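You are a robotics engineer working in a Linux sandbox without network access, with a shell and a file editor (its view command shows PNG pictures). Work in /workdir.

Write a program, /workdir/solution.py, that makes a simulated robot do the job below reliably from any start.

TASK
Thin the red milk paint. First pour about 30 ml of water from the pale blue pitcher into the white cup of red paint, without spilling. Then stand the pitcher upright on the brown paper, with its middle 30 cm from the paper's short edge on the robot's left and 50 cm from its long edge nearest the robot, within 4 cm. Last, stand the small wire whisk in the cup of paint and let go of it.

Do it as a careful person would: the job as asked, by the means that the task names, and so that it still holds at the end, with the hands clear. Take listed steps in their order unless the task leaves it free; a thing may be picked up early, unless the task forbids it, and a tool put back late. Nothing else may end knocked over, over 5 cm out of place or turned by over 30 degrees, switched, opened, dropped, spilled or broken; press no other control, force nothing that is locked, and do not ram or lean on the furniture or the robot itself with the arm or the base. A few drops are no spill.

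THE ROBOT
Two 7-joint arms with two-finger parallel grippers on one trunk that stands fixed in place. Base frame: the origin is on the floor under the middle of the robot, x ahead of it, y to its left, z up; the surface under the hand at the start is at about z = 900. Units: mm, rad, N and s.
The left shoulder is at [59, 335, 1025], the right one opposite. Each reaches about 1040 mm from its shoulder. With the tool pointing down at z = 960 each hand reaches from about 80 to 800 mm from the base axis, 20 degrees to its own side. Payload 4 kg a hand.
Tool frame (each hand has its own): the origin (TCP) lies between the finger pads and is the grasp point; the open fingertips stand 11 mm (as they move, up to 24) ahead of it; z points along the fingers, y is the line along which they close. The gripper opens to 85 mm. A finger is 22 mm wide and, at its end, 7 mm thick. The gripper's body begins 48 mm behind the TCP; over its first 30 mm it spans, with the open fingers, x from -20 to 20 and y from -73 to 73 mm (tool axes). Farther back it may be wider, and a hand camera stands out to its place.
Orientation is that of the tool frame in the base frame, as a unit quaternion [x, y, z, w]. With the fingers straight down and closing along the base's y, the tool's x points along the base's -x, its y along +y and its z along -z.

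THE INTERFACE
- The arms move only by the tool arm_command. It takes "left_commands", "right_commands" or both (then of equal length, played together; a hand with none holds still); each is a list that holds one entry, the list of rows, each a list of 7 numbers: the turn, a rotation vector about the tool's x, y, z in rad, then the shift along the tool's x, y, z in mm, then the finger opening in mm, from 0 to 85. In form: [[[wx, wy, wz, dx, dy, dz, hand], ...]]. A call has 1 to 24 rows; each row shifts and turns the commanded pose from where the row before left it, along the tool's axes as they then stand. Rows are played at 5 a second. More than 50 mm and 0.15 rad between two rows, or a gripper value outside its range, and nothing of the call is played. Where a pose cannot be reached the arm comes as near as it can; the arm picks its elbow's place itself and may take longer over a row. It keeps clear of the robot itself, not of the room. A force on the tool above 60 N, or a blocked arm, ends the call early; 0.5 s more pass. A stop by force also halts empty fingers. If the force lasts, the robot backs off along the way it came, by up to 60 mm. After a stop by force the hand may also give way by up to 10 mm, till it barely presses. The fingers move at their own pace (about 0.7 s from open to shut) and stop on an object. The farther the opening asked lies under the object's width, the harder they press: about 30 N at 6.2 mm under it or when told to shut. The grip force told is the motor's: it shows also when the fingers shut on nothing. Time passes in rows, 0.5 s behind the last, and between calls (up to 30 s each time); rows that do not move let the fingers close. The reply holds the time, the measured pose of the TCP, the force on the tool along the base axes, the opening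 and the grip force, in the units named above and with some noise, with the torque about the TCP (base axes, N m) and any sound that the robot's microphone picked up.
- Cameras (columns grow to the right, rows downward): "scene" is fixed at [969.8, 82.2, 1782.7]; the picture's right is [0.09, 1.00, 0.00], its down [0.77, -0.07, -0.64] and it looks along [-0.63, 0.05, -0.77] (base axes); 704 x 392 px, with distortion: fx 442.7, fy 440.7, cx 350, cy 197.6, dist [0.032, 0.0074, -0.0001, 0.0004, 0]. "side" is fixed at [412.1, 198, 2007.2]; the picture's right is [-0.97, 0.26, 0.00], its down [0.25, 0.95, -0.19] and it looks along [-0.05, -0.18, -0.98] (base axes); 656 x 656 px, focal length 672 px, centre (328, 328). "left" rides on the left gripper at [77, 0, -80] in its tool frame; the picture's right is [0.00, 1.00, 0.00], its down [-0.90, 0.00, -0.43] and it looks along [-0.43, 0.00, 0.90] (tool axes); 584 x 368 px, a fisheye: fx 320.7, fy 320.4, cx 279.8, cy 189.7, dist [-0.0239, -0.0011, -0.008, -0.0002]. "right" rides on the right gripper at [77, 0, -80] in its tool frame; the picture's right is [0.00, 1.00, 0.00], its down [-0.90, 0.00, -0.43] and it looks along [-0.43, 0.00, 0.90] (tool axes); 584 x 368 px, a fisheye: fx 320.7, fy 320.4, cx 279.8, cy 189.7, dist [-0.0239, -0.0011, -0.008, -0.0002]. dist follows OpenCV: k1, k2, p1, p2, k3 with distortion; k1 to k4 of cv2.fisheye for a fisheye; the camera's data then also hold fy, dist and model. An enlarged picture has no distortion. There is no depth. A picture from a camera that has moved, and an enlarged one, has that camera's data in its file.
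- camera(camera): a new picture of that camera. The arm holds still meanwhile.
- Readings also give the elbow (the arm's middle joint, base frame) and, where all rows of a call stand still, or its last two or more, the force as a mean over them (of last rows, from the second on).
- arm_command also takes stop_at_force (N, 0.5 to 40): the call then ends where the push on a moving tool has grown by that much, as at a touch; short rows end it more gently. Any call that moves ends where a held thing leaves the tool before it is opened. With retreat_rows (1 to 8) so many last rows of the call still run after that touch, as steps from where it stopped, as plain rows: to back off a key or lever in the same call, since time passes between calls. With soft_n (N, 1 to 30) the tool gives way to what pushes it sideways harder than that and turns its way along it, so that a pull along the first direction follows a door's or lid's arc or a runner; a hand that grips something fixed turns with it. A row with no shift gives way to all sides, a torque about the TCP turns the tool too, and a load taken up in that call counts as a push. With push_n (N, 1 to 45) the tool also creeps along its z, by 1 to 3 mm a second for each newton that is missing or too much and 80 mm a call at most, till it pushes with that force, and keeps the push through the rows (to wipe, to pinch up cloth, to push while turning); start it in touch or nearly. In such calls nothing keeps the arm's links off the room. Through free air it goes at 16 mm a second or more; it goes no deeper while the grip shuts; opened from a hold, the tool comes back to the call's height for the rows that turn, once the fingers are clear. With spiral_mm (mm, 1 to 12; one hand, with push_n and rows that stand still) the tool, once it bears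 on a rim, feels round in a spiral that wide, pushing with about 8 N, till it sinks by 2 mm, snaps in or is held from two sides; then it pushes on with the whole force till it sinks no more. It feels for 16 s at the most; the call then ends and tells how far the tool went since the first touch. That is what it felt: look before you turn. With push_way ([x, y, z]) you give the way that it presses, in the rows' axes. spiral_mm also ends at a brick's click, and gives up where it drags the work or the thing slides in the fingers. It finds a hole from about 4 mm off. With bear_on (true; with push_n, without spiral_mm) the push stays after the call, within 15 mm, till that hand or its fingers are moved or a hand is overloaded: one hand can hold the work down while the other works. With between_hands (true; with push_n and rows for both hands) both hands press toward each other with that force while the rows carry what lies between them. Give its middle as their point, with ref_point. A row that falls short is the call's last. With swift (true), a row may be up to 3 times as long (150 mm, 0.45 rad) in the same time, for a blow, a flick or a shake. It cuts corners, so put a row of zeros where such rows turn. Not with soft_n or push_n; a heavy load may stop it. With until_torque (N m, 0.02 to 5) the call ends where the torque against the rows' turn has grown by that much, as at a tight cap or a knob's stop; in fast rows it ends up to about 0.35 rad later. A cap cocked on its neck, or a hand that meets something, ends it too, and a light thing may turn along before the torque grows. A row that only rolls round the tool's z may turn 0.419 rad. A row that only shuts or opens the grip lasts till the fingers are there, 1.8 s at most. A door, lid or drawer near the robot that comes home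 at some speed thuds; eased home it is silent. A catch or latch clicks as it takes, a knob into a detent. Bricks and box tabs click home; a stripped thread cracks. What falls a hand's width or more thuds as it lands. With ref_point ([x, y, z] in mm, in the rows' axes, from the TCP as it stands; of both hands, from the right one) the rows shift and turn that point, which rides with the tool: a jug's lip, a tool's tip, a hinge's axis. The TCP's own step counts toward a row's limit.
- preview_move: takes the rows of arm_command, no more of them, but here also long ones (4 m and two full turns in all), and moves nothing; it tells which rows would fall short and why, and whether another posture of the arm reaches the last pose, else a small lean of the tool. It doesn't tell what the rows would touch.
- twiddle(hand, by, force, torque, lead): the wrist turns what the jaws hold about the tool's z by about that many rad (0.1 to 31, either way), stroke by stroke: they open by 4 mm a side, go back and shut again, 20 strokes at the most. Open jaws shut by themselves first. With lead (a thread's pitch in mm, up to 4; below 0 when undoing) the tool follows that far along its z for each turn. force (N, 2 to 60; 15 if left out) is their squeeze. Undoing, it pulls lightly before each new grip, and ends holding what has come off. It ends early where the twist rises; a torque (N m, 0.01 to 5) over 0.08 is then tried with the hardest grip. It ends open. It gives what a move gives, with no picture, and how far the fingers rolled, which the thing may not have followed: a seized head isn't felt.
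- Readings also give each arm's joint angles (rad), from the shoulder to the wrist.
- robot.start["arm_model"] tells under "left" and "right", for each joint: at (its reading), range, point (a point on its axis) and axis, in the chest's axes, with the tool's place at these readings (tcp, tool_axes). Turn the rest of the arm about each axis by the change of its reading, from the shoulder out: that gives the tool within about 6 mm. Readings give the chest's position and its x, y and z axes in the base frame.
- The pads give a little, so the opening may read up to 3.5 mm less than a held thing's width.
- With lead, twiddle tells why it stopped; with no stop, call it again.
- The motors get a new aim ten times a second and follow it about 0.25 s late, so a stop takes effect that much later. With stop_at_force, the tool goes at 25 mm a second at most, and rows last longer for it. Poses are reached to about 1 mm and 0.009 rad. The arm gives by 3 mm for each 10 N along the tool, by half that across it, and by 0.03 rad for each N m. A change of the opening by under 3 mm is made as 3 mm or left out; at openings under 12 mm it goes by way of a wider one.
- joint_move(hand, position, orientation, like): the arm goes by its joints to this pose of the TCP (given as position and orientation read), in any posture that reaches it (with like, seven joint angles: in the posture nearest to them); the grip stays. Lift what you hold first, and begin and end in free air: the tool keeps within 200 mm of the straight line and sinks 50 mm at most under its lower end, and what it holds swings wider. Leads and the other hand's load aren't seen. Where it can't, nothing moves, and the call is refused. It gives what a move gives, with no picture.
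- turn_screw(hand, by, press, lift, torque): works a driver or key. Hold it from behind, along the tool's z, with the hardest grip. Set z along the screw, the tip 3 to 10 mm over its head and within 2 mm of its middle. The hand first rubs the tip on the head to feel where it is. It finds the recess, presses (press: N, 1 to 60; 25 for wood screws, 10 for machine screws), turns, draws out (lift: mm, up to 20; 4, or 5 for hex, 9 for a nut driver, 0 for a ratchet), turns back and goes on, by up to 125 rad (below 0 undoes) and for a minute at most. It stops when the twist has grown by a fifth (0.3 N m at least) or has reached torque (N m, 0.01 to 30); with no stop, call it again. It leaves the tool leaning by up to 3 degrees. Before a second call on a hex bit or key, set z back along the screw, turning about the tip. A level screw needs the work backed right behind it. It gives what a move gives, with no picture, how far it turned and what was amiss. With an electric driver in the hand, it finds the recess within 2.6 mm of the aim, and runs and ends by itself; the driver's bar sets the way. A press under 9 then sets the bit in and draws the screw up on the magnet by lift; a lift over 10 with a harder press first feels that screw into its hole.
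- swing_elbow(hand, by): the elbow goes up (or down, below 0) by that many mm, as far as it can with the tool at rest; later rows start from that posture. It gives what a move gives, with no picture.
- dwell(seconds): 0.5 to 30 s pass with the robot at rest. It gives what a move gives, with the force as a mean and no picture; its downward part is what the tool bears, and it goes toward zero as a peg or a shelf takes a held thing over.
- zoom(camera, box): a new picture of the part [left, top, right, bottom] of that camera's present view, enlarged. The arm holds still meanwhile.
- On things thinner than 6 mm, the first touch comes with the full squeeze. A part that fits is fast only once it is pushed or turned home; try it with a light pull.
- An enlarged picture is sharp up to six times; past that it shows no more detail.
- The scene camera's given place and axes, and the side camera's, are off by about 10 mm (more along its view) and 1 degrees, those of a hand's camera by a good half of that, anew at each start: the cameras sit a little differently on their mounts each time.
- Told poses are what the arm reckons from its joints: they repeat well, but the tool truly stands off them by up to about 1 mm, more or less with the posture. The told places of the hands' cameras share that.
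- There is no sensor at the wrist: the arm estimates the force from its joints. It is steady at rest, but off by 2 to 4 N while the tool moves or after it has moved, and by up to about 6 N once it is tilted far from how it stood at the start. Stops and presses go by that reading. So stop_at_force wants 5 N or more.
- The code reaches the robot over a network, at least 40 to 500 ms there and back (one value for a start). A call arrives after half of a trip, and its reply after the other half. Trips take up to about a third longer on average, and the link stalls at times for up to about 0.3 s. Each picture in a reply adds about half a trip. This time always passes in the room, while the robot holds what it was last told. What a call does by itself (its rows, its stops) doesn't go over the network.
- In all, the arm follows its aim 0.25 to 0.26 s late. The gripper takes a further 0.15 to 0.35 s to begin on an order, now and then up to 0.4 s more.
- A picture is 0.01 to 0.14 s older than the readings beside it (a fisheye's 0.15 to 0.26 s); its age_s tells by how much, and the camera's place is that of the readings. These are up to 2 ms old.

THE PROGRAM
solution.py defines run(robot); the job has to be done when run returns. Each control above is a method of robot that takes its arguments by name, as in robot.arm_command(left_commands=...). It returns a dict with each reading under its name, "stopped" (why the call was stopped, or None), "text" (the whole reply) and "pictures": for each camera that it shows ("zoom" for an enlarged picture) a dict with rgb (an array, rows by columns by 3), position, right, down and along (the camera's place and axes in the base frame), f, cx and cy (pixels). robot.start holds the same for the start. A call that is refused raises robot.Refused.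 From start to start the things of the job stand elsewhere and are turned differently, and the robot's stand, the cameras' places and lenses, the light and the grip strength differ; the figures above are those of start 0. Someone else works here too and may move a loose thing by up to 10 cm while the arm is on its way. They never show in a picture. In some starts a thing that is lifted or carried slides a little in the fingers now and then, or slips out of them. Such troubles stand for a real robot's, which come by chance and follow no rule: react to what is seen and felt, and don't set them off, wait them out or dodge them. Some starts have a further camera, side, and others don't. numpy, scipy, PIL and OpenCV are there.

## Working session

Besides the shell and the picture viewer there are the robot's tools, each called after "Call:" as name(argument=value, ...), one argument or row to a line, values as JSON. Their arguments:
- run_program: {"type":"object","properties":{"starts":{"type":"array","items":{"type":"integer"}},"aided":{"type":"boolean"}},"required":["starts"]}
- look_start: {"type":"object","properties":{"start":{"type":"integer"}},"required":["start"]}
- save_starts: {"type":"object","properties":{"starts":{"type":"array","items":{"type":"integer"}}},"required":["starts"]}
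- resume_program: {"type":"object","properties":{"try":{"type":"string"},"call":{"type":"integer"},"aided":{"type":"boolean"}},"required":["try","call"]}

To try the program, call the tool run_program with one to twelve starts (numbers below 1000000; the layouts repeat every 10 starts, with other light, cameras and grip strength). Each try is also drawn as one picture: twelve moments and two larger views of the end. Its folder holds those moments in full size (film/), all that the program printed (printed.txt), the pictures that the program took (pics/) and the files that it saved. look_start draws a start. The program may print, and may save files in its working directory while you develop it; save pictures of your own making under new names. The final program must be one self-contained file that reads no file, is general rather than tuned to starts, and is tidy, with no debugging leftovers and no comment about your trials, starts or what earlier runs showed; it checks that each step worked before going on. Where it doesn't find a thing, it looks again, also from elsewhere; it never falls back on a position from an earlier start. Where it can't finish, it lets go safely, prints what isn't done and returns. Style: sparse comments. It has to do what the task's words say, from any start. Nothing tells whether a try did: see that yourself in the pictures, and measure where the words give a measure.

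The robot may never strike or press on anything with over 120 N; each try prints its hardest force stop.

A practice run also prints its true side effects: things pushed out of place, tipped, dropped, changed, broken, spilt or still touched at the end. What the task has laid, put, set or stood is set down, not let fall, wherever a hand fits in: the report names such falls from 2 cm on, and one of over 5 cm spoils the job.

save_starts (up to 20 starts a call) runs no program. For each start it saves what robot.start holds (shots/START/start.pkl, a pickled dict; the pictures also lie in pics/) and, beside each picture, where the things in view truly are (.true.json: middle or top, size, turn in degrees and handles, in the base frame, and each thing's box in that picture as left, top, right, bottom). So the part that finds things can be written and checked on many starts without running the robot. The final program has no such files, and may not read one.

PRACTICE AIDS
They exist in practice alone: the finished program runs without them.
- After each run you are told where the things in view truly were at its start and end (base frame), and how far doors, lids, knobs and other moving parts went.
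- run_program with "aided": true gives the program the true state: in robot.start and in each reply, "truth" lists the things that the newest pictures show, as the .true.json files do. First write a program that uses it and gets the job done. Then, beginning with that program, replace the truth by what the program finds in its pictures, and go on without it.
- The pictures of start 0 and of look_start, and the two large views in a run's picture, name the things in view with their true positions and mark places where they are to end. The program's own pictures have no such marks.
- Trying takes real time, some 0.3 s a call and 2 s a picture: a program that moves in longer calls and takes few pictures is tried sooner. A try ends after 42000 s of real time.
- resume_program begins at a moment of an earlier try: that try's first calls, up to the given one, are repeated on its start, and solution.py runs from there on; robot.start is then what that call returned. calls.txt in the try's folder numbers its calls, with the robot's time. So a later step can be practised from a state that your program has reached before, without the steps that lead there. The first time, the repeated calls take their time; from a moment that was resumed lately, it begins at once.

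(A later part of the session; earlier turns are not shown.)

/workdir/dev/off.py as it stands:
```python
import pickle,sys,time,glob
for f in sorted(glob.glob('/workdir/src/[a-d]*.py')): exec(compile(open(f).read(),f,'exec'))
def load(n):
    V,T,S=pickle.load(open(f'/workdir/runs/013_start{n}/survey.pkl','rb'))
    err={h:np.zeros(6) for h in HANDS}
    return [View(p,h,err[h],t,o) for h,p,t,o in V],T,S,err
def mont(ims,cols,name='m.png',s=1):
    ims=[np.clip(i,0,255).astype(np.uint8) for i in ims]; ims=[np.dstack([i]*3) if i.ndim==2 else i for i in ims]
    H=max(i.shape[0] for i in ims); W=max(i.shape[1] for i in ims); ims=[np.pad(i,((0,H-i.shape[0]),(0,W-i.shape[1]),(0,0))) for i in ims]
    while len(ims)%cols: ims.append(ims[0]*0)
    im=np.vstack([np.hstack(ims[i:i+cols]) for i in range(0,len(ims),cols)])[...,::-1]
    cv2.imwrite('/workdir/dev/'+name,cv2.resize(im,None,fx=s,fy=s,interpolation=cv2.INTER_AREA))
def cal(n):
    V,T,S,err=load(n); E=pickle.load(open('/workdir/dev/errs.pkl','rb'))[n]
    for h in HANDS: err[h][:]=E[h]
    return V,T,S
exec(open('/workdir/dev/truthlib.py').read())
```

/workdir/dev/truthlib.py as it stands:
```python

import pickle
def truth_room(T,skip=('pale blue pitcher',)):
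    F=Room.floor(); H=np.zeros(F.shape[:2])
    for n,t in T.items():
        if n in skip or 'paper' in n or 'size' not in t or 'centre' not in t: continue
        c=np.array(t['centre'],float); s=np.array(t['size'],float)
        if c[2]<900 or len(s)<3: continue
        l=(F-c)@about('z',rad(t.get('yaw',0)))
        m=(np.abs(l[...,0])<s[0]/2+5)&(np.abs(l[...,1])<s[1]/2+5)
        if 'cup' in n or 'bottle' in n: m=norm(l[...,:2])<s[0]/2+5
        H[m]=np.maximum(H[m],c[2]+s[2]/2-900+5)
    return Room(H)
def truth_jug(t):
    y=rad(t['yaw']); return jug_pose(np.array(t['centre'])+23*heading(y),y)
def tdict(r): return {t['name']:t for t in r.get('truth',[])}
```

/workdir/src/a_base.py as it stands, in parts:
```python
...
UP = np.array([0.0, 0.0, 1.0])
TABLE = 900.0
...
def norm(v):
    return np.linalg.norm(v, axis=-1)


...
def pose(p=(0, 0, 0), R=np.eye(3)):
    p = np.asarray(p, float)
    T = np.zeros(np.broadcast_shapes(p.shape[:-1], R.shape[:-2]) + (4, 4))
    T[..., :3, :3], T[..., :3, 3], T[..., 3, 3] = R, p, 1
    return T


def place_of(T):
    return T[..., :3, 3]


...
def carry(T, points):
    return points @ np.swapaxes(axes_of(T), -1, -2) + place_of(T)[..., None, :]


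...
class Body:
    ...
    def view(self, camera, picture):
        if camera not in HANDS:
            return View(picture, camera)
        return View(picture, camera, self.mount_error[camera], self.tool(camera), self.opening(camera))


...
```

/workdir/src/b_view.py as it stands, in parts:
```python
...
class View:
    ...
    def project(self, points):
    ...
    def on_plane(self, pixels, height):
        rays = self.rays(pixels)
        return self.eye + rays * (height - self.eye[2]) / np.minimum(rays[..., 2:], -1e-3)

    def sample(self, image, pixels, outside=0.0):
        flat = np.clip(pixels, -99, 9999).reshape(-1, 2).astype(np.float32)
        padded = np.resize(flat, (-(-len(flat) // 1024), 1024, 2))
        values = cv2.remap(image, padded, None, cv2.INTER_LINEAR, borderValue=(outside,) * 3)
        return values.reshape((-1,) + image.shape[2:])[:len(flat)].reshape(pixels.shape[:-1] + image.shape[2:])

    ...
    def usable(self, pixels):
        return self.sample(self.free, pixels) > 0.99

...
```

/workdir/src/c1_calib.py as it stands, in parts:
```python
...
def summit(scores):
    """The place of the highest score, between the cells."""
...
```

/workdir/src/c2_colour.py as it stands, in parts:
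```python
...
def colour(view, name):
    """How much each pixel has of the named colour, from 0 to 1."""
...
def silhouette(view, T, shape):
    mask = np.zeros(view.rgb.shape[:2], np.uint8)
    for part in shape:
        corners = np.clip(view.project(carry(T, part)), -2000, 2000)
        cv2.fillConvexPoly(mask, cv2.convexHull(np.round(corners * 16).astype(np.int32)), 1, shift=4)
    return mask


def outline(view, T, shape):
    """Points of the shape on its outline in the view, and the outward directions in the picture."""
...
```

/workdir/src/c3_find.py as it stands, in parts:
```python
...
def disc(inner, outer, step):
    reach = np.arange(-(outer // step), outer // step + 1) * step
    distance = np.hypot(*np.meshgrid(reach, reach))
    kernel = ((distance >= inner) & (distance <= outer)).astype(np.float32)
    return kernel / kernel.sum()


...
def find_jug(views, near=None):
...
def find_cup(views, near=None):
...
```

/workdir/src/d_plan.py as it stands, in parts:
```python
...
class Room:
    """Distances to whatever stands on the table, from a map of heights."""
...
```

```bash
cd /workdir; for f in t6 t7 mock resume quiet e9; do echo "### $f"; cat dev/$f.py; done; cat dev/mk.sh dev/show.sh dev/logm.py; ls runs | tail -40
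```

```text
### t6
import sys,time
exec(''.join(open('/workdir/'+f).read() for f in('src/a_base.py','src/b_view.py','src/d_plan.py','dev/truthlib.py')))
sys.path.insert(0,'/workdir/dev'); from mock import Mock
MOST=rad(float(sys.argv[1]))
def holds(cup,kind):
    out=[];tag=[]
    for az in rad(np.arange(0,360,15.)):
        d=-heading(az)
        for pitch in rad({'press':[8.],'press20':[20.],'pinch':[30.,45,60]}[kind]):
            z=d*np.cos(pitch)-UP*np.sin(pitch); y=np.cross(d,UP); R=np.array([np.cross(y,z),y,z]).T
            if kind!='pinch': out.append(pose(np.r_[cup[:2],975]-24*d+R@np.array([11,0,-2.]),R)); tag.append((round(np.degrees(az)),))
            else:
                for s in(1,-1): out.append(pose(np.r_[cup[:2],972]-53*y*s,rotation(-d*rad(6*s))@R)); tag.append((round(np.degrees(az)),round(np.degrees(pitch)),s))
    return np.array(out),tag
for n in range(10):
    m=Mock(n); b=Body(m); T=m.T; room=truth_room(T); J=truth_jug(T['pale blue pitcher']); cup=np.array(T['paint cup']['centre'],float)
    arm=b.arms['left']; t0=time.time()
    grips=np.array([jug_grip(s,rad(l)) for s in(1,-1) for l in(0,-25,25)])
    q,gi=arm.postures(J@grips,b.joints('left'),10)
    G=J@grips[gi]
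    _,e0=track(arm,q,blend(G,G@pose([0,0,-80]),2),room,False)
    up=shifted(J,CARRY_HEIGHT*UP)
    qs,e1=track(arm,q,(up@grips[gi])[None],room); e=np.minimum(e0,e1)
    k=best(np.where(e>0,e,-99),60)
    i,sw,bow=combinations(k,rad(np.arange(-300,301,15.)),[0.,-100,100])
    yaw=jug_angles(J)[0]+sw
    route=jug_route(np.tile(up,(len(i),1,1)),pouring(cup,yaw,SAFE_TILT),sw,bow)
    path=np.concatenate([route,pouring(cup,yaw[None],np.linspace(SAFE_TILT,MOST,6)[1:,None])])
    ej=np.minimum((room.gap(carry(path,JUG_BALLS[:,:3]),JUG_BALLS[:,3]).min(0)-5)/15,1)
    ok=ej>0; i,sw,bow,yaw,path,ej=i[ok],sw[ok],bow[ok],yaw[ok],path[:,ok],ej[ok]
    qq,e2=track(arm,qs[-1][i],path@grips[gi[i]],room,opening=60)
    e2=np.min([e2,e[i],ej],0)
    k=best(np.where(e2>0,e2,-99),10000); _,u=np.unique(np.c_[gi[i[k]],np.round(wrap(yaw[k])*10)],axis=0,return_index=True); k=k[u]
    print(n,cup[:2],'headings',sorted(set(int(round(np.degrees(wrap(y)))) for y in yaw[k][e2[k]>.3])),len(k),'%.1fs'%(time.time()-t0))
    other_arm=b.arms['right']
    for kind in('press','press20','pinch'):
        H,tag=holds(cup,kind); o=10 if kind=='pinch' else 85
        qh,hi=other_arm.postures(H,b.joints('right'),10); eh=ease_of(other_arm,qh,room.changed(cup,75,0),False,o)
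        qh,hi,eh=qh[eh>0],hi[eh>0],eh[eh>0]; B=other_arm.balls(qh,o); res=[]
        for j in k:
            busy=arm.balls(qq[-6:,j],60).reshape(-1,3); jb=carry(path[-6:,j],JUG_BALLS[:,:3]).reshape(-1,3)
            g1=gap_between(B,BALL_RADII,busy,np.tile(BALL_RADII,6)); g2=gap_between(B,BALL_RADII,jb,np.tile(JUG_BALLS[:,3],6))
            s=np.min([eh,(g1-10)/30,(g2-0)/25,np.full(len(eh),e2[j])],0); h=s.argmax()
            res.append((round(float(s[h]),2),int(gi[i[j]]),round(np.degrees(wrap(yaw[j]))),tag[hi[h]],round(g1[h]),round(g2[h])))
        print('    ',kind,'az',min(tag[x][0] if tag[x][0]<150 else tag[x][0]-360 for x in hi),max(tag[x][0] if tag[x][0]<150 else tag[x][0]-360 for x in hi),sorted(res,reverse=True)[:2])
### t7
import sys,time
exec(''.join(open('/workdir/'+f).read() for f in('src/a_base.py','src/b_view.py','src/d_plan.py','dev/truthlib.py','dev/e9lib.py','dev/e13.py')))
sys.path.insert(0,'/workdir/dev'); from mock import Mock
for kind,p in(('press',8),('pinch',30)):
    m=Mock(4); b=Body(m); T=m.T; room=truth_room(T,()); cup=np.array(T['paint cup']['centre'],float)
    try: pick_whisk(b,T,room,cup,rad(np.arange(0,360,20.)),hold_pose(cup,rad(250),kind,rad(p)))
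    except AttributeError as e: print(e)
### mock
import pickle,glob,json,numpy as np
class Mock:
    class Refused(Exception): pass
    def __init__(s,n):
        s.start=pickle.load(open(f'/workdir/shots/{n}/start.pkl','rb')); T={}
        for f in glob.glob(f'/workdir/shots/{n}/pics/*.true.json'):
            for t in json.load(open(f))['things']: T[t['name']]=t
        s.start['truth']=list(T.values()); s.T=T
    def camera(s,camera): return {'truth':s.start['truth'],'pictures':s.start['pictures']}
    def joint_move(s,hand,position,orientation,like): return {'stopped':None,hand+'_position':position,hand+'_orientation':orientation,hand+'_joint angles':like}
### resume

BASE={'arm_model': {'left': {'at': [-0.42394, 0.09076, 0.44366, 1.32087, -0.0391, 1.73817, -2.28219], 'range': [[-3.05433, 3.05433], [-2.19911, 2.19911], [-3.05433, 3.05433], [0.03491, 2.53073], [-3.05433, 3.05433], [-2.04204, 2.04204], [-3.05433, 3.05433]], 'point': [[60.0, 330.0, -128.4], [57.8, 334.9, 0.0], [72.5, 348.6, 209.5], [94.8, 352.3, 418.8], [233.8, 503.8, 453.4], [302.1, 582.8, 471.0], [302.3, 582.8, 303.6]], 'axis': [[0.0, 0.0, -1.0], [-0.4113, 0.9115, 0.0], [0.0826, 0.0373, 0.9959], [-0.7611, 0.6474, 0.0389], [0.6437, 0.7468, 0.1671], [-0.7575, 0.6529, 0.0004], [0.0, 0.0006, -1.0]], 'slides': [False, False, False, False, False, False, False], 'tcp': [302.2, 582.8, 161.5], 'tool_axes': [[-1.0, 0.0, 0.0], [0.0, 1.0, 0.0006], [0.0, 0.0006, -1.0]]}, 'right': {'at': [0.57055, 0.08535, -0.00716, 1.32139, 0.00052, 1.73503, 2.56354], 'range': [[-3.05433, 3.05433], [-2.19911, 2.19911], [-3.05433, 3.05433], [0.03491, 2.53073], [-3.05433, 3.05433], [-2.04204, 2.04204], [-3.05433, 3.05433]], 'point': [[60.0, -330.0, -128.4], [62.9, -334.5, 0.0], [81.4, -330.2, 209.6], [93.0, -315.2, 419.2], [261.8,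 -197.6, 453.3], [349.3, -140.4, 470.6], [349.2, -140.2, 303.1]], 'axis': [[0.0, 0.0, 1.0], [-0.54, 0.8417, 0.0], [-0.0717, -0.046, -0.9964], [-0.5461, 0.8377, 0.0006], [-0.8265, -0.5387, -0.1634], [-0.546, 0.8378, 0.0001], [0.0002, 0.0, 1.0]], 'slides': [False, False, False, False, False, False, False], 'tcp': [349.1, -140.2, 161.1], 'tool_axes': [[-1.0, 0.0005, 0.0002], [0.0005, 1.0, 0.0], [-0.0002, 0.0, -1.0]]}}, 'chest position': [0.1, -0.1, 1024.8], 'chest axes': [[1.0, -0.0002, 0.0], [0.0002, 1.0, 0.0], [0.0, 0.0, 1.0]]}
def resumed(robot):
    if 'arm_model' not in robot.start or 'left_position' not in robot.start:
        class R:
            pass
        r=R()
        for k in ('arm_command','camera','zoom','dwell','joint_move','preview_move','swing_elbow','Refused'): setattr(r,k,getattr(robot,k))
        r.start={**BASE,**robot.start,**robot.dwell(seconds=.5)}
        return r
    return robot
### quiet

import sys as _sys
_run=run
def run(robot):
    out=_sys.stdout; _sys.stdout=open('out.txt','w',buffering=1)
    try: _run(robot)
    finally: _sys.stdout=out
### e9

def travel(body,hand,q,cost,room,busy=None):
    arm=body.arms[hand]; q0=body.joints(hand)
    line=q0+np.multiply.outer(np.linspace(0,1,13)[1:],q-q0)
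    balls=arm.balls(line.reshape(-1,7))
    gap=np.min([arm.own_gap(balls),gap_between(balls,BALL_RADII,body.balls(other(hand)),BALL_RADII)-20,room.gap(balls[:,3:],BALL_RADII[3:])-25],0).reshape(12,-1).min(0)
    for i in best(np.where(gap>0,-.2*norm(q-q0)-cost,-99),6):
        if body.jump(hand,q[i]): return i
        print('refused')
def observe(body,hand,cup,yaw,busy,radii,room):
    arm=body.arms[hand]
    az,el,d=combinations(yaw+rad([-135,-120,-105,-90,-75,-60,-45,45,60,75,90,105,120,135.]),rad([45.,55]),[360.,440])
    target=np.r_[cup[:2],TABLE+50]
    eyes=target+d[:,None]*(heading(az)*np.cos(el)[:,None]+np.sin(el)[:,None]*UP)
    sight=target+(eyes-target)[:,None]*np.linspace(.35,1,8)[:,None]
    ok=gap_between(sight,np.full(8,35),busy,radii)>0
    rolls=rad(np.arange(0,360,45.))
    goals=np.concatenate([camera_poses(e,target,rolls) for e in eyes[ok]])
    cost=np.repeat((np.abs(np.cos(az-yaw))+(d-360)/200+(el-rad(45))*2)[ok],len(rolls))
    q,i=arm.postures(goals,body.joints(hand),4)
    e=np.minimum(ease_of(arm,q,room),(gap_between(arm.balls(q),BALL_RADII,busy,radii)-40)/60)
    k=best(np.where(e>0,e-cost[i],-99),40)
    j=travel(body,hand,q[k],(cost[i]-e)[k],room)
    print('observer',ok.sum(),len(q),len(k),j,np.degrees(wrap(az-yaw))[ok][i[k[j]]//8],d[ok][i[k[j]]//8])
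def run(robot):
    b=Body(robot); hand='left'; arm=b.arms[hand]
    T=tdict(robot.start); T.update(tdict(b.call('camera',camera='side')))
    room=truth_room(T); J=truth_jug(T['pale blue pitcher']); cup=np.array(T['paint cup']['centre'],float)
    full=room.changed(place_of(J),115,160)
    grips=np.array([jug_grip(s,rad(l)) for s in(1,-1) for l in LEANS])
    q,gi=arm.postures(J@grips,b.joints(hand),16)
    G=J@grips[gi]; pre=G@pose([0,0,-80])
    high=shifted(pre,80*UP+70*unit((arm.shoulder-place_of(pre))*[1,1,0]))
    qh,e0=track(arm,q,np.concatenate([blend(G,pre,2),blend(pre,high,2)]),room,False)
    up=shifted(J,CARRY_HEIGHT*UP)
    qs,e1=track(arm,q,(up@grips[gi])[None],room); e=np.minimum(e0,e1)
    k=best(np.where(e>0,e,-99),24)
    i,sw,bow=combinations(k,rad(np.arange(-270,271,15.)),[0.,-100,100])
    yaw=jug_angles(J)[0]+sw
    route=jug_route(np.tile(up,(len(i),1,1)),pouring(cup,yaw,SAFE_TILT),sw,bow)
    path=np.concatenate([route,pouring(cup,yaw[None],np.linspace(SAFE_TILT,MOST_TILT,7)[1:,None])])
    ej=np.minimum((room.gap(carry(path,JUG_SKIN)).min(0)-5)/15,1)
    ok=ej>0; i,sw,bow,yaw,path,ej=i[ok],sw[ok],bow[ok],yaw[ok],path[:,ok],ej[ok]
    qq,e2=track(arm,qs[-1][i],path@grips[gi[i]],room)
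    e2=np.min([e2,e[i],ej],0)
    k=best(np.where(e2>0,e2-.02*np.abs(sw)-np.abs(bow)/2000,-99),10)
    j=k[travel(b,hand,qh[-1][i[k]],-e2[k],full)]; g=grips[gi[i[j]]]
    print('grip',gi[i[j]],'ease',e2[j],'yaw',np.degrees(wrap(yaw[j])))
    print(b.follow(hand,[pre[i[j]]])); T=tdict(b.call('camera',camera=hand)); print(T['pale blue pitcher'],place_of(J))
    busy=np.concatenate([arm.balls(qq[:,j]).reshape(-1,3),carry(path[:,j],JUG_BALLS[:,:3]).reshape(-1,3)])
    radii=np.r_[np.tile(BALL_RADII,len(qq)),np.tile(JUG_BALLS[:,3],len(qq))]
    print(b.follow(hand,[J@g],step=12),b.force(hand)); b.set_fingers(hand,72); b.set_fingers(hand,0); print('opening',b.opening(hand))
    print(b.follow(hand,[up@g],step=8),b.opening(hand),tdict(b.call('camera',camera=hand))['pale blue pitcher'])
    observe(b,'right',cup,yaw[j],busy,radii,room)
    v=b.look('right'); ring=np.r_[cup[:2],975]+75*heading(np.arange(12)*np.pi/6)
    box=v.box_round(np.r_[ring,ring+50*UP,ring-50*UP]); L=[]
    def snap(tag):
        r=b.call('zoom',camera='right',box=[int(x) for x in box]); t=tdict(r).get('pale blue pitcher',{})
        L.append((tag,b.now['time'],r['pictures']['zoom'],b.tool('right'),b.tool(hand)@inv(g),tdict(r))); print(len(L),tag,b.now['time'],b.opening(hand),t.get('tilt'),t.get('centre'),np.round(carry(b.tool(hand)@inv(g),np.array([[-23,0,78.]]))))
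    snap('before')
    print(b.follow(hand,path[:12,j]@g,step=25,turn=.08,ease=True)); t0=30
    for t in [50,58]+list(range(62,LAST,2)):
        print(b.follow(hand,pouring(cup,yaw[j],rad(np.linspace(t0,t,int(t-t0)+1)[1:]))@g,step=20,turn=.03)); t0=t
        snap(t); b.wait(2); snap(t)
    b.follow(hand,pouring(cup,yaw[j],rad(np.linspace(t0,30,20)[1:]))@g,step=20,turn=.06); snap('after'); b.wait(3); snap('after')
    pickle.dump(L,open('pour.pkl','wb'))
LEANS=[-25,25]; LAST=83
#!/bin/sh
cd /workdir; cat "$@" dev/quiet.py > solution.py; python3 -m py_compile solution.py && echo ok
#!/bin/sh
cd /workdir; for D in runs/$1*; do echo == $D; cat $D/out.txt $D/printed.txt 2>/dev/null | sed 's/ whisk \[31[67].0, 1.0, 912.0\] 4//; s/\.0\([],]\)/\1/g; s/  */ /g; s/ whisk None None//; s/ jug None//; s/ jug 0//' | grep -v '^None$' | cut -c1-${2:-150}; done
import pickle,sys,cv2,numpy as np
L=pickle.load(open(sys.argv[1]+'/log.pkl','rb')); cols=int(sys.argv[2]); w=int(sys.argv[3]); sel=sys.argv[4]
ims=[]
for i,(tag,t,p,R,Lf,T) in enumerate(L):
    if eval(sel):
        im=np.ascontiguousarray(list(p.values())[0]['rgb']); h=int(w*.63); s=min(w/im.shape[1],h/im.shape[0]); im=cv2.resize(im,None,fx=s,fy=s,interpolation=cv2.INTER_AREA); c=np.zeros((h,w,3),np.uint8); c[:im.shape[0],:im.shape[1]]=im[:h,:w]
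        cv2.putText(c,'%s %.1f'%(tag,t),(3,14),0,.45,(255,255,0),1); ims.append(c)
while len(ims)%cols: ims.append(ims[0]*0)
cv2.imwrite('dev/m.png',np.vstack([np.hstack(ims[i:i+cols]) for i in range(0,len(ims),cols)])[...,::-1]); print(len(ims))
013_start23
013_start24
013_start25
013_start26
013_start27
013_start28
013_start29
014_start4
015_start4
016_start4
017_start4
018_start4
019_start4
020_start4
021_start4
023_start24
023_start4
023_start44
023_start94
024_start14
024_start24
025_start14
025_start24
025_start4
026_start14
026_start24
026_start34
026_start4
026_start44
026_start54
026_start74
026_start84
026_start94
027_start14
027_start24
027_start34
027_start4
027_start44
027_start74
027_start84
```

```bash
cd /workdir; cat > dev/t14.py <<'E'
exec(open('/workdir/dev/off.py').read())
ims=[]
for n in (20,21,23,27):
    V,T,S=cal(n); c=np.array(T['paint cup']['centre'],float); C=pose([c[0],c[1],TABLE]); print(n,T['paint cup'])
    r=find_cup(V); k=0
    for v in V:
        px=v.project(carry(C,np.array([[0,0,40.]])))[0]
        if not(40<px[0]<544 and 30<px[1]<338) or k>=3: continue
        k+=1
        M=np.array([[3,0,195-3*px[0]],[0,3,195-3*px[1]]])
        for img in (v.rgb,np.dstack([colour(v,'cup')*255]*3)):
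            im=np.ascontiguousarray(cv2.warpAffine(img,M,(390,390),flags=cv2.INTER_CUBIC).clip(0,255).astype(np.uint8))
            for P,col in((C,(0,255,0)),(r[0],(0,0,255))):
                pts,_=outline(v,P,CUP)
                for p in v.project(carry(P,pts))@M[:,:2].T+M[:,2]: cv2.circle(im,tuple(p.astype(int)),1,col,-1)
            ims.append(im)
    while len(ims)%6: ims.append(ims[0]*0)
mont(ims,6,s=.8)
E
python -W ignore dev/t14.py
```

```text
20 {'name': 'paint cup', 'centre': [358.0, -216.0, 938.0], 'size': [114.0, 111.0, 75.0], 'yaw': -148.0, 'tilt': 0, 'foot_top_z': [900.0, 976.0]}
21 {'name': 'paint cup', 'centre': [502.0, -71.0, 938.0], 'size': [114.0, 111.0, 75.0], 'yaw': -75.0, 'tilt': 0, 'foot_top_z': [900.0, 976.0]}
23 {'name': 'paint cup', 'centre': [195.0, -198.0, 938.0], 'size': [114.0, 111.0, 75.0], 'yaw': 92.0, 'tilt': 0, 'foot_top_z': [900.0, 976.0]}
27 {'name': 'paint cup', 'centre': [247.0, -120.0, 938.0], 'size': [114.0, 111.0, 75.0], 'yaw': 138.0, 'tilt': 0, 'foot_top_z': [900.0, 976.0]}
```

View /workdir/dev/m.png

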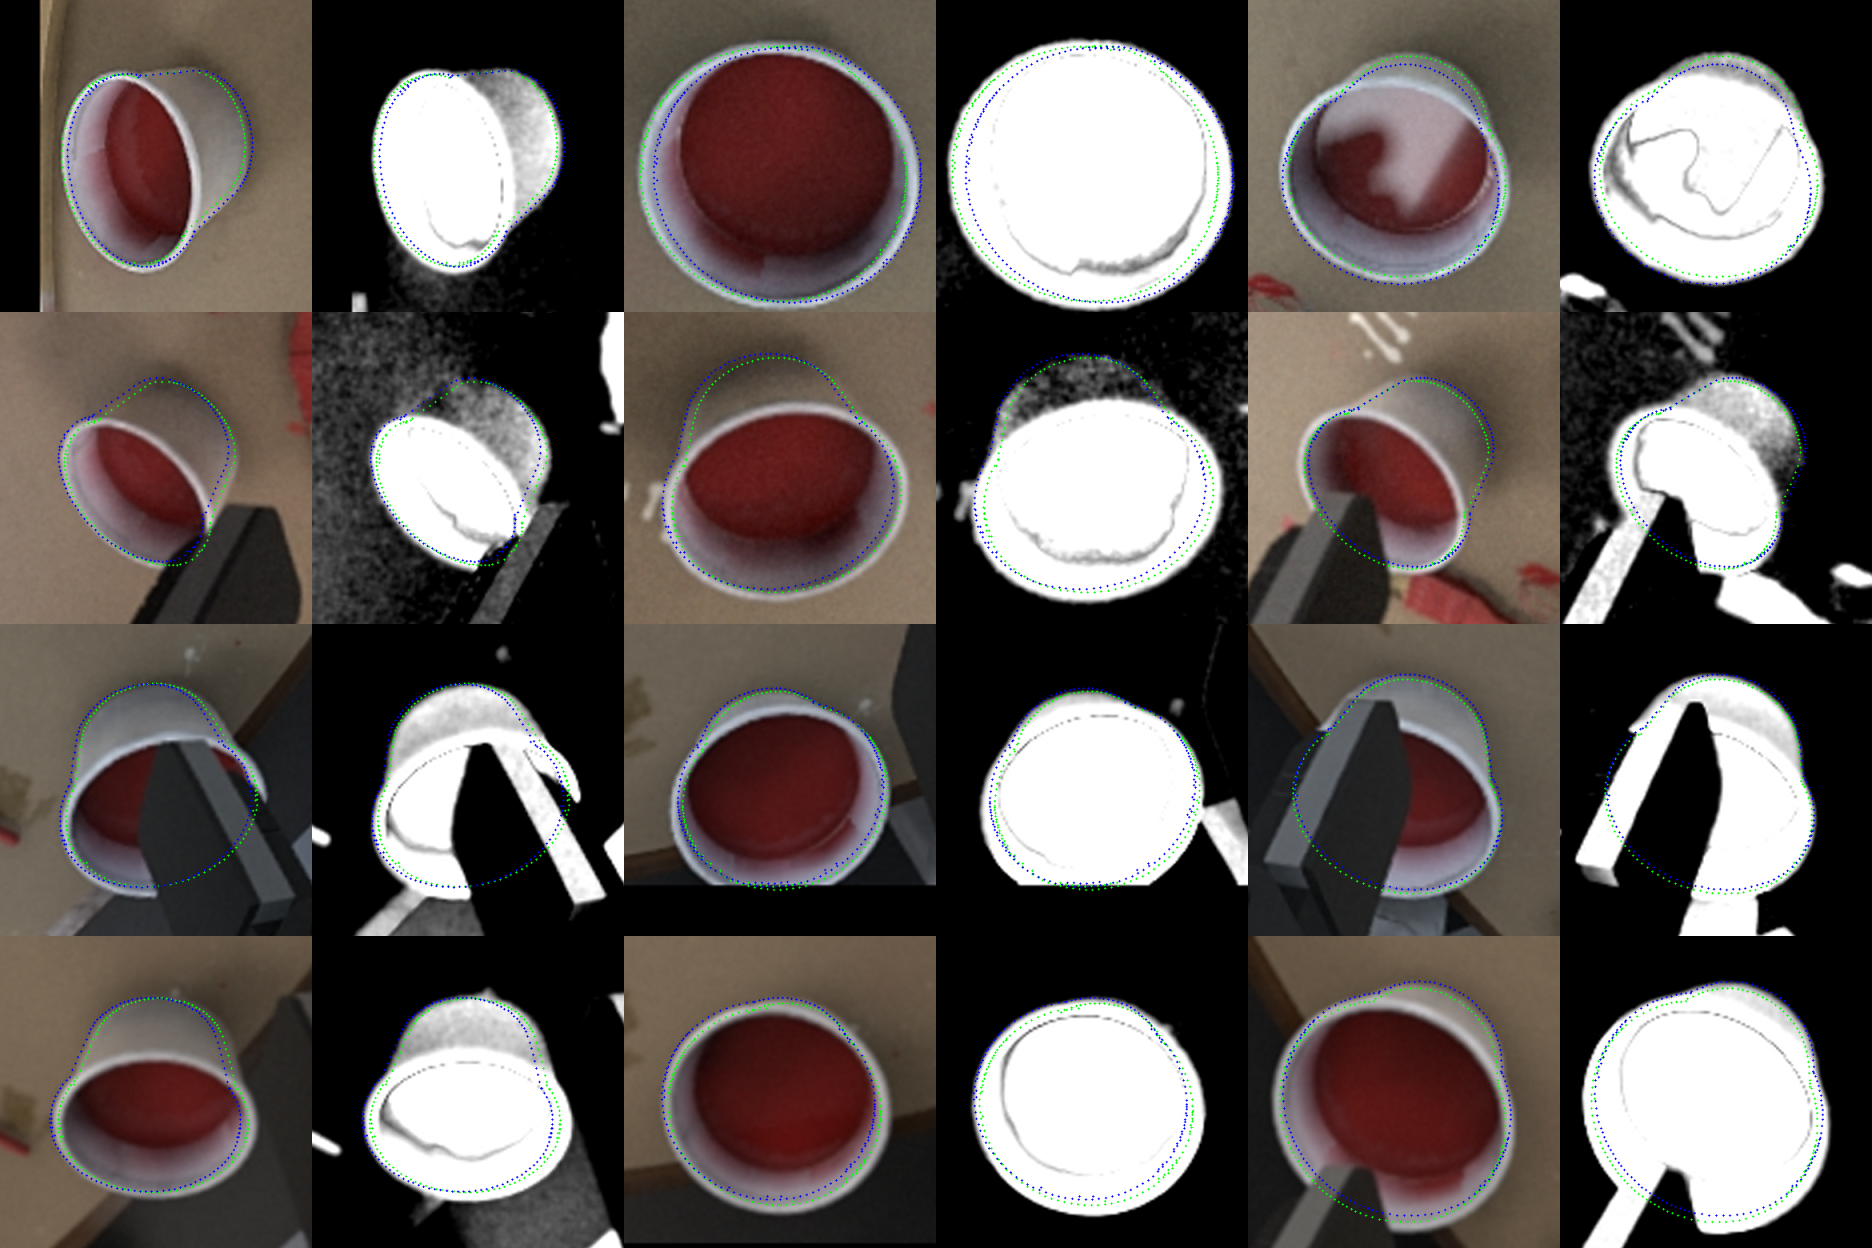

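```bash
cd /workdir; cat > dev/t15.py <<'E'
exec(open('/workdir/dev/off.py').read())
def patch(centre,half,step):
    r=np.arange(-half,half+step/2,step); x,y=np.meshgrid(r,r,indexing='ij')
    return centre+np.stack([x,y,0*x],-1)
def ridge(view,grid,step):
    px=view.project(grid); im=view.sample(np.log(view.rgb[...,2]+8),px)
    return np.clip(cv2.GaussianBlur(im,(0,0),1/step)-cv2.GaussianBlur(im,(0,0),4/step),-.1,.1)*10*view.usable(px),view.usable(px)
ims=[]
for n in range(20,30):
    V,T,S=cal(n); c=np.array(T['paint cup']['centre'],float); out=[]
    for z in (72,75,78):
        g=patch(np.r_[c[:2],TABLE+z],90,1.); R=[ridge(v,g,1.) for v in V]; m=sum(r for r,u in R)/np.maximum(sum(u for r,u in R),1)
        if z==75: ims.append(128+120*m)
        res=[]
        for r in np.arange(52,59,.5):
            s=cv2.filter2D(m.astype(np.float32),-1,disc(r-1.2,r+1.2,1.)); res.append((s.max(),r,summit(s)-90))
        b=max(res,key=lambda a:a[0]); out.append('z%d %.2f r%.1f %s'%(z,b[0],b[1],np.round(b[2],1)))
    print(n,*out)
mont(ims,5,s=1.8)
E
python -W ignore dev/t15.py
```

```text
20 z72 0.98 r57.5 [1.4 1.2] z75 1.00 r56.5 [1.1 1.4] z78 0.81 r56.0 [0.9 2.9]
21 z72 0.81 r58.0 [ 1.9 -0.2] z75 0.90 r57.5 [0.2 0.6] z78 0.84 r56.5 [-1.   1.7]
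22 z72 0.95 r58.0 [ 1.5 -1.1] z75 0.97 r57.5 [0.2 0.1] z78 0.72 r57.0 [-1.   0.8]
23 z72 0.48 r57.5 [-2.3  3.1] z75 0.50 r55.5 [0.7 2.8] z78 0.51 r52.5 [3.9 3.7]
24 z72 0.92 r58.0 [ 1.8 -1.6] z75 0.98 r57.0 [ 0.7 -0.8] z78 0.89 r57.0 [-0.5 -0.1]
25 z72 0.97 r58.5 [-0.1 -1.9] z75 1.00 r57.5 [ 0.2 -1.7] z78 1.00 r57.0 [-0.2 -2.1]
26 z72 0.86 r58.0 [0.2 1. ] z75 0.90 r56.5 [2.  0.9] z78 0.90 r55.5 [2.8 0.6]
27 z72 0.71 r56.5 [0.5 0.4] z75 0.73 r57.0 [0.6 0.6] z78 0.71 r57.0 [0.6 0.2]
28 z72 0.97 r57.0 [0.4 1.6] z75 0.97 r56.0 [0.9 1.8] z78 0.93 r56.5 [1.2 1.8]
29 z72 0.86 r58.0 [ 1.7 -2.8] z75 0.98 r58.0 [ 0.4 -2. ] z78 0.89 r56.5 [-0.9 -1.6]
```

View /workdir/dev/m.png

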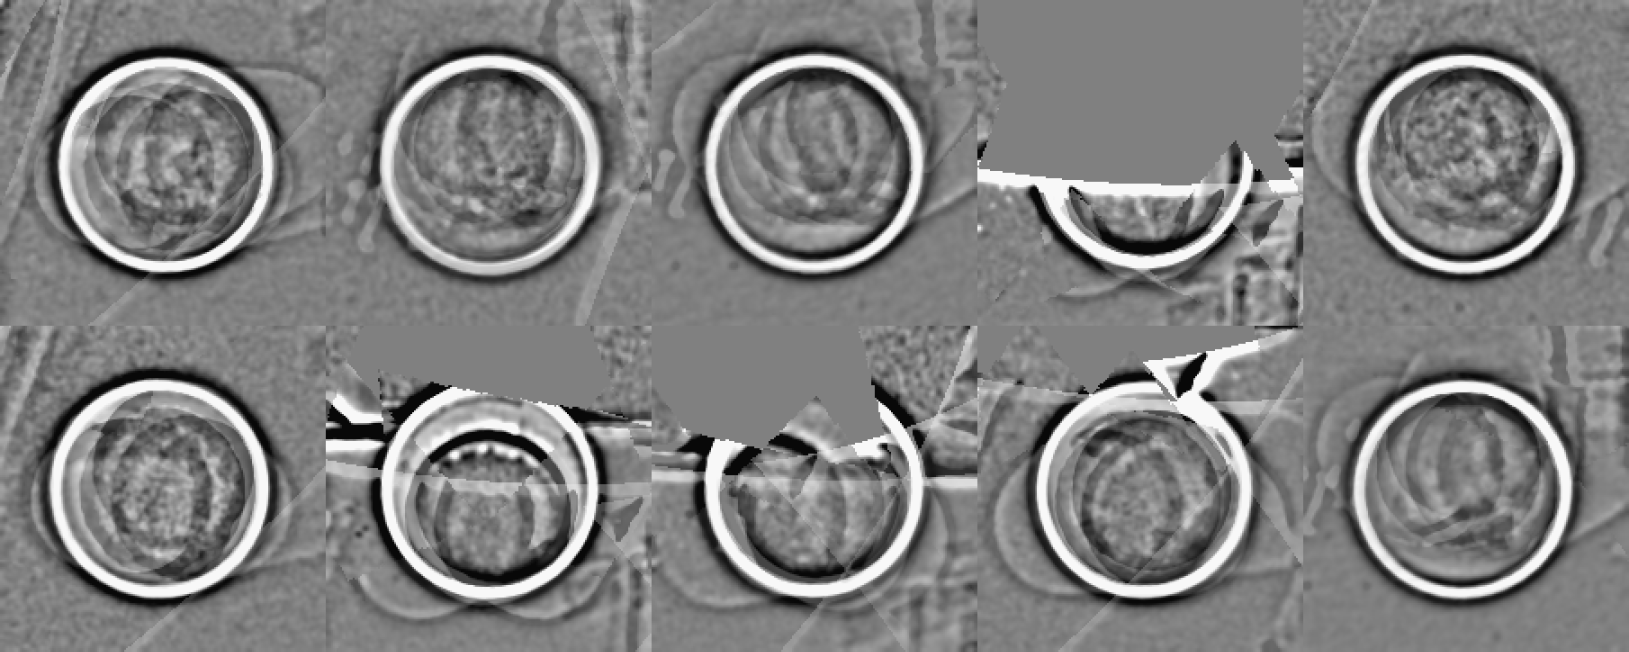

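```bash
cd /workdir; cat > dev/t16.py <<'E'
exec(open('/workdir/dev/off.py').read())
def height_map(views, known):
    floor = Room.floor()
    def bare(view):
        return np.maximum(colour(view, "paper"), colour(view, "wood"))
    count=0; total=0
    for view in views:
        px=view.project(floor); u=view.usable(px); total=total+u*(view.sample(bare(view),px)>.5); count=count+u
    labels,_=ndimage.label(ndimage.binary_opening(total>0,iterations=2))
    top=np.argwhere(labels==1+np.bincount(labels.ravel(),minlength=2)[1:].argmax())
    table=cv2.fillConvexPoly(np.zeros(floor.shape[:2],np.float32),cv2.convexHull(top[:,::-1].astype(np.int32)),1)
    table=cv2.erode(table,np.ones((3,3)))
    cells=floor[:,:,None]+(np.arange(22)*Room.CELL+5)[:,None]*UP
    clear,taken=0,0
    for view in views:
        px=view.project(cells)
        hidden=sum(silhouette(view,T,shape) for T,shape in known)
        hidden=cv2.dilate(hidden,np.ones((9,9)))
        ground=(view.on_plane(px,TABLE)[...,1::-1]-Room.LOW[1::-1])/Room.CELL
        told=(view.sample(view.free*(hidden==0),px)>.99)&(view.sample(table,ground)>.5)
        b=view.sample(cv2.erode(bare(view),np.ones((3,3))),px)>.5
        clear,taken=clear+told*b,taken+told*~b
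    solid=(clear==0)&(taken>=2)
    return np.cumprod(solid,2).sum(2)*Room.CELL,table,solid
ims=[]
for n in range(20,30):
    V,T,S=cal(n); t=time.time(); c=np.array(T['paint cup']['centre'],float)
    H,table,solid=height_map(V,[(truth_jug(T['pale blue pitcher']),JUG),(pose([c[0],c[1],TABLE]),CUP)]); print(time.time()-t)
    im=cv2.applyColorMap((H*1.5).clip(0,255).astype(np.uint8),cv2.COLORMAP_JET)[...,::-1]*((H>0)[...,None])+((H==0)*table*50)[...,None]
    im=cv2.resize(im.astype(np.float32),None,fx=4,fy=4,interpolation=cv2.INTER_NEAREST)
    tr=cv2.resize(truth_room(T,()).heights,None,fx=4,fy=4,interpolation=cv2.INTER_NEAREST)
    im[(tr>0)&~ndimage.binary_erosion(tr>0)]=255
    ims.append(im[::-1,::-1])
print({k:(v.get('centre'),v.get('size')) for k,v in T.items()})
mont(ims,3,s=1)
E
python -W ignore dev/t16.py
```

```text
1.1017248630523682
1.068969964981079
1.033104658126831
1.0050148963928223
1.010596752166748
1.0233032703399658
1.0382049083709717
1.0178420543670654
0.9738819599151611
1.03041672706604
{'pale blue pitcher': ([562.0, 248.0, 978.0], [182.0, 134.0, 156.0]), 'paint cup': ([524.0, -175.0, 938.0], [114.0, 111.0, 75.0]), 'papered table top': (None, [1380.0, 700.0]), 'mini whisk': ([316.0, -99.0, 912.0], [173.0, 33.0, 32.0]), 'white mixing cup': ([280.0, 495.0, 938.0], [114.0, 111.0, 75.0]), 'kitchen scale tare button': ([238.0, 629.0, 919.0], None), 'kitchen scale': ([320.0, 690.0, 909.0], [170.0, 220.0, 18.0]), 'powder spoon': ([475.0, 600.0, 909.0], [189.0, 39.0, 18.0]), 'two-inch paint brush': ([405.0, -43.0, 907.0], [274.0, 52.0, 14.0]), 'yellow mixing cup': ([580.0, 500.0, 938.0], [114.0, 111.0, 75.0]), 'bottle cap': ([326.0, 223.0, 1030.0], [30.0, 30.0, 16.0]), 'mixer switch': ([424.0, 822.0, 933.0], None), 'cordless paint mixer': ([423.0, 822.0,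 915.0], [30.0, 126.0, 30.0]), 'powder tub': ([590.0, 710.0, 943.0], [80.0, 78.0, 85.0]), 'bonding agent bottle': ([326.0, 223.0, 967.0], [59.0, 59.0, 133.0]), 'used measuring scoop': ([356.0, 131.0, 918.0], [98.0, 75.0, 36.0])}
```

View /workdir/dev/m.png

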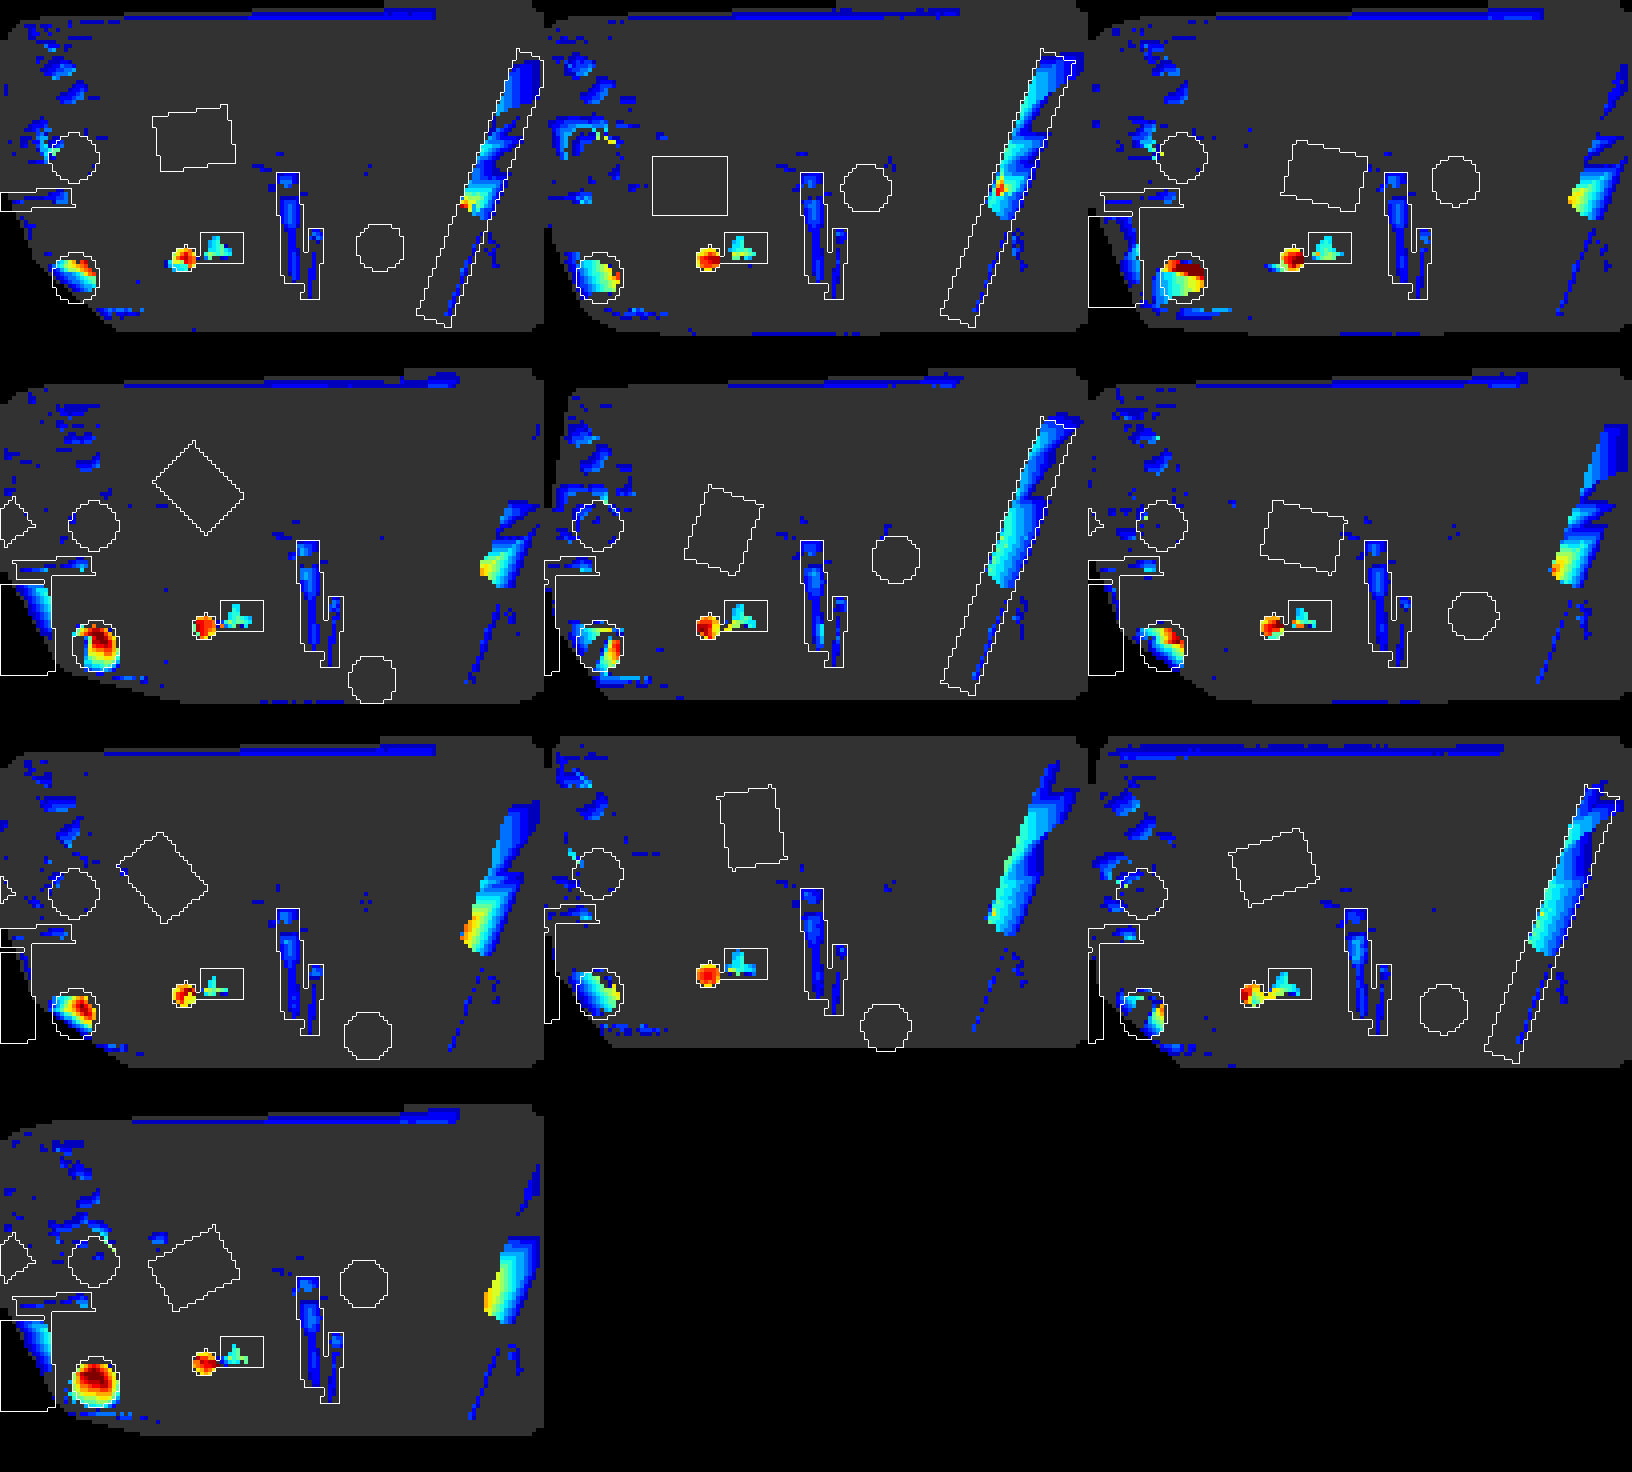

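```bash
cd /workdir; cat > dev/t17.py <<'E'
exec(open('/workdir/dev/off.py').read())
ims=[]
for n in (20,22,25,28):
    V,T,S=cal(n); J=truth_jug(T['pale blue pitcher']); r=find_jug(V); k=0
    for v in V:
        px=v.project(carry(J,np.array([[-20,0,80.]])))[0]
        if not(90<px[0]<500 and 70<px[1]<290) or k>=4 or norm(v.eye-place_of(J))>560: continue
        k+=1; s=2.3
        M=np.array([[s,0,235-s*px[0]],[0,s,220-s*px[1]]])
        im=np.ascontiguousarray(cv2.warpAffine(v.rgb*1.2,M,(470,440),flags=cv2.INTER_CUBIC).clip(0,255).astype(np.uint8))
        for P,col in((J,(255,0,0)),):
            pts,_=outline(v,P,JUG)
            for p in v.project(carry(P,pts))@M[:,:2].T+M[:,2]: cv2.circle(im,tuple(p.astype(int)),1,col,-1)
        ims.append(im)
    while len(ims)%4: ims.append(ims[0]*0)
mont(ims,4,s=1)
E
python -W ignore dev/t17.py
```

```text
(no output)
```

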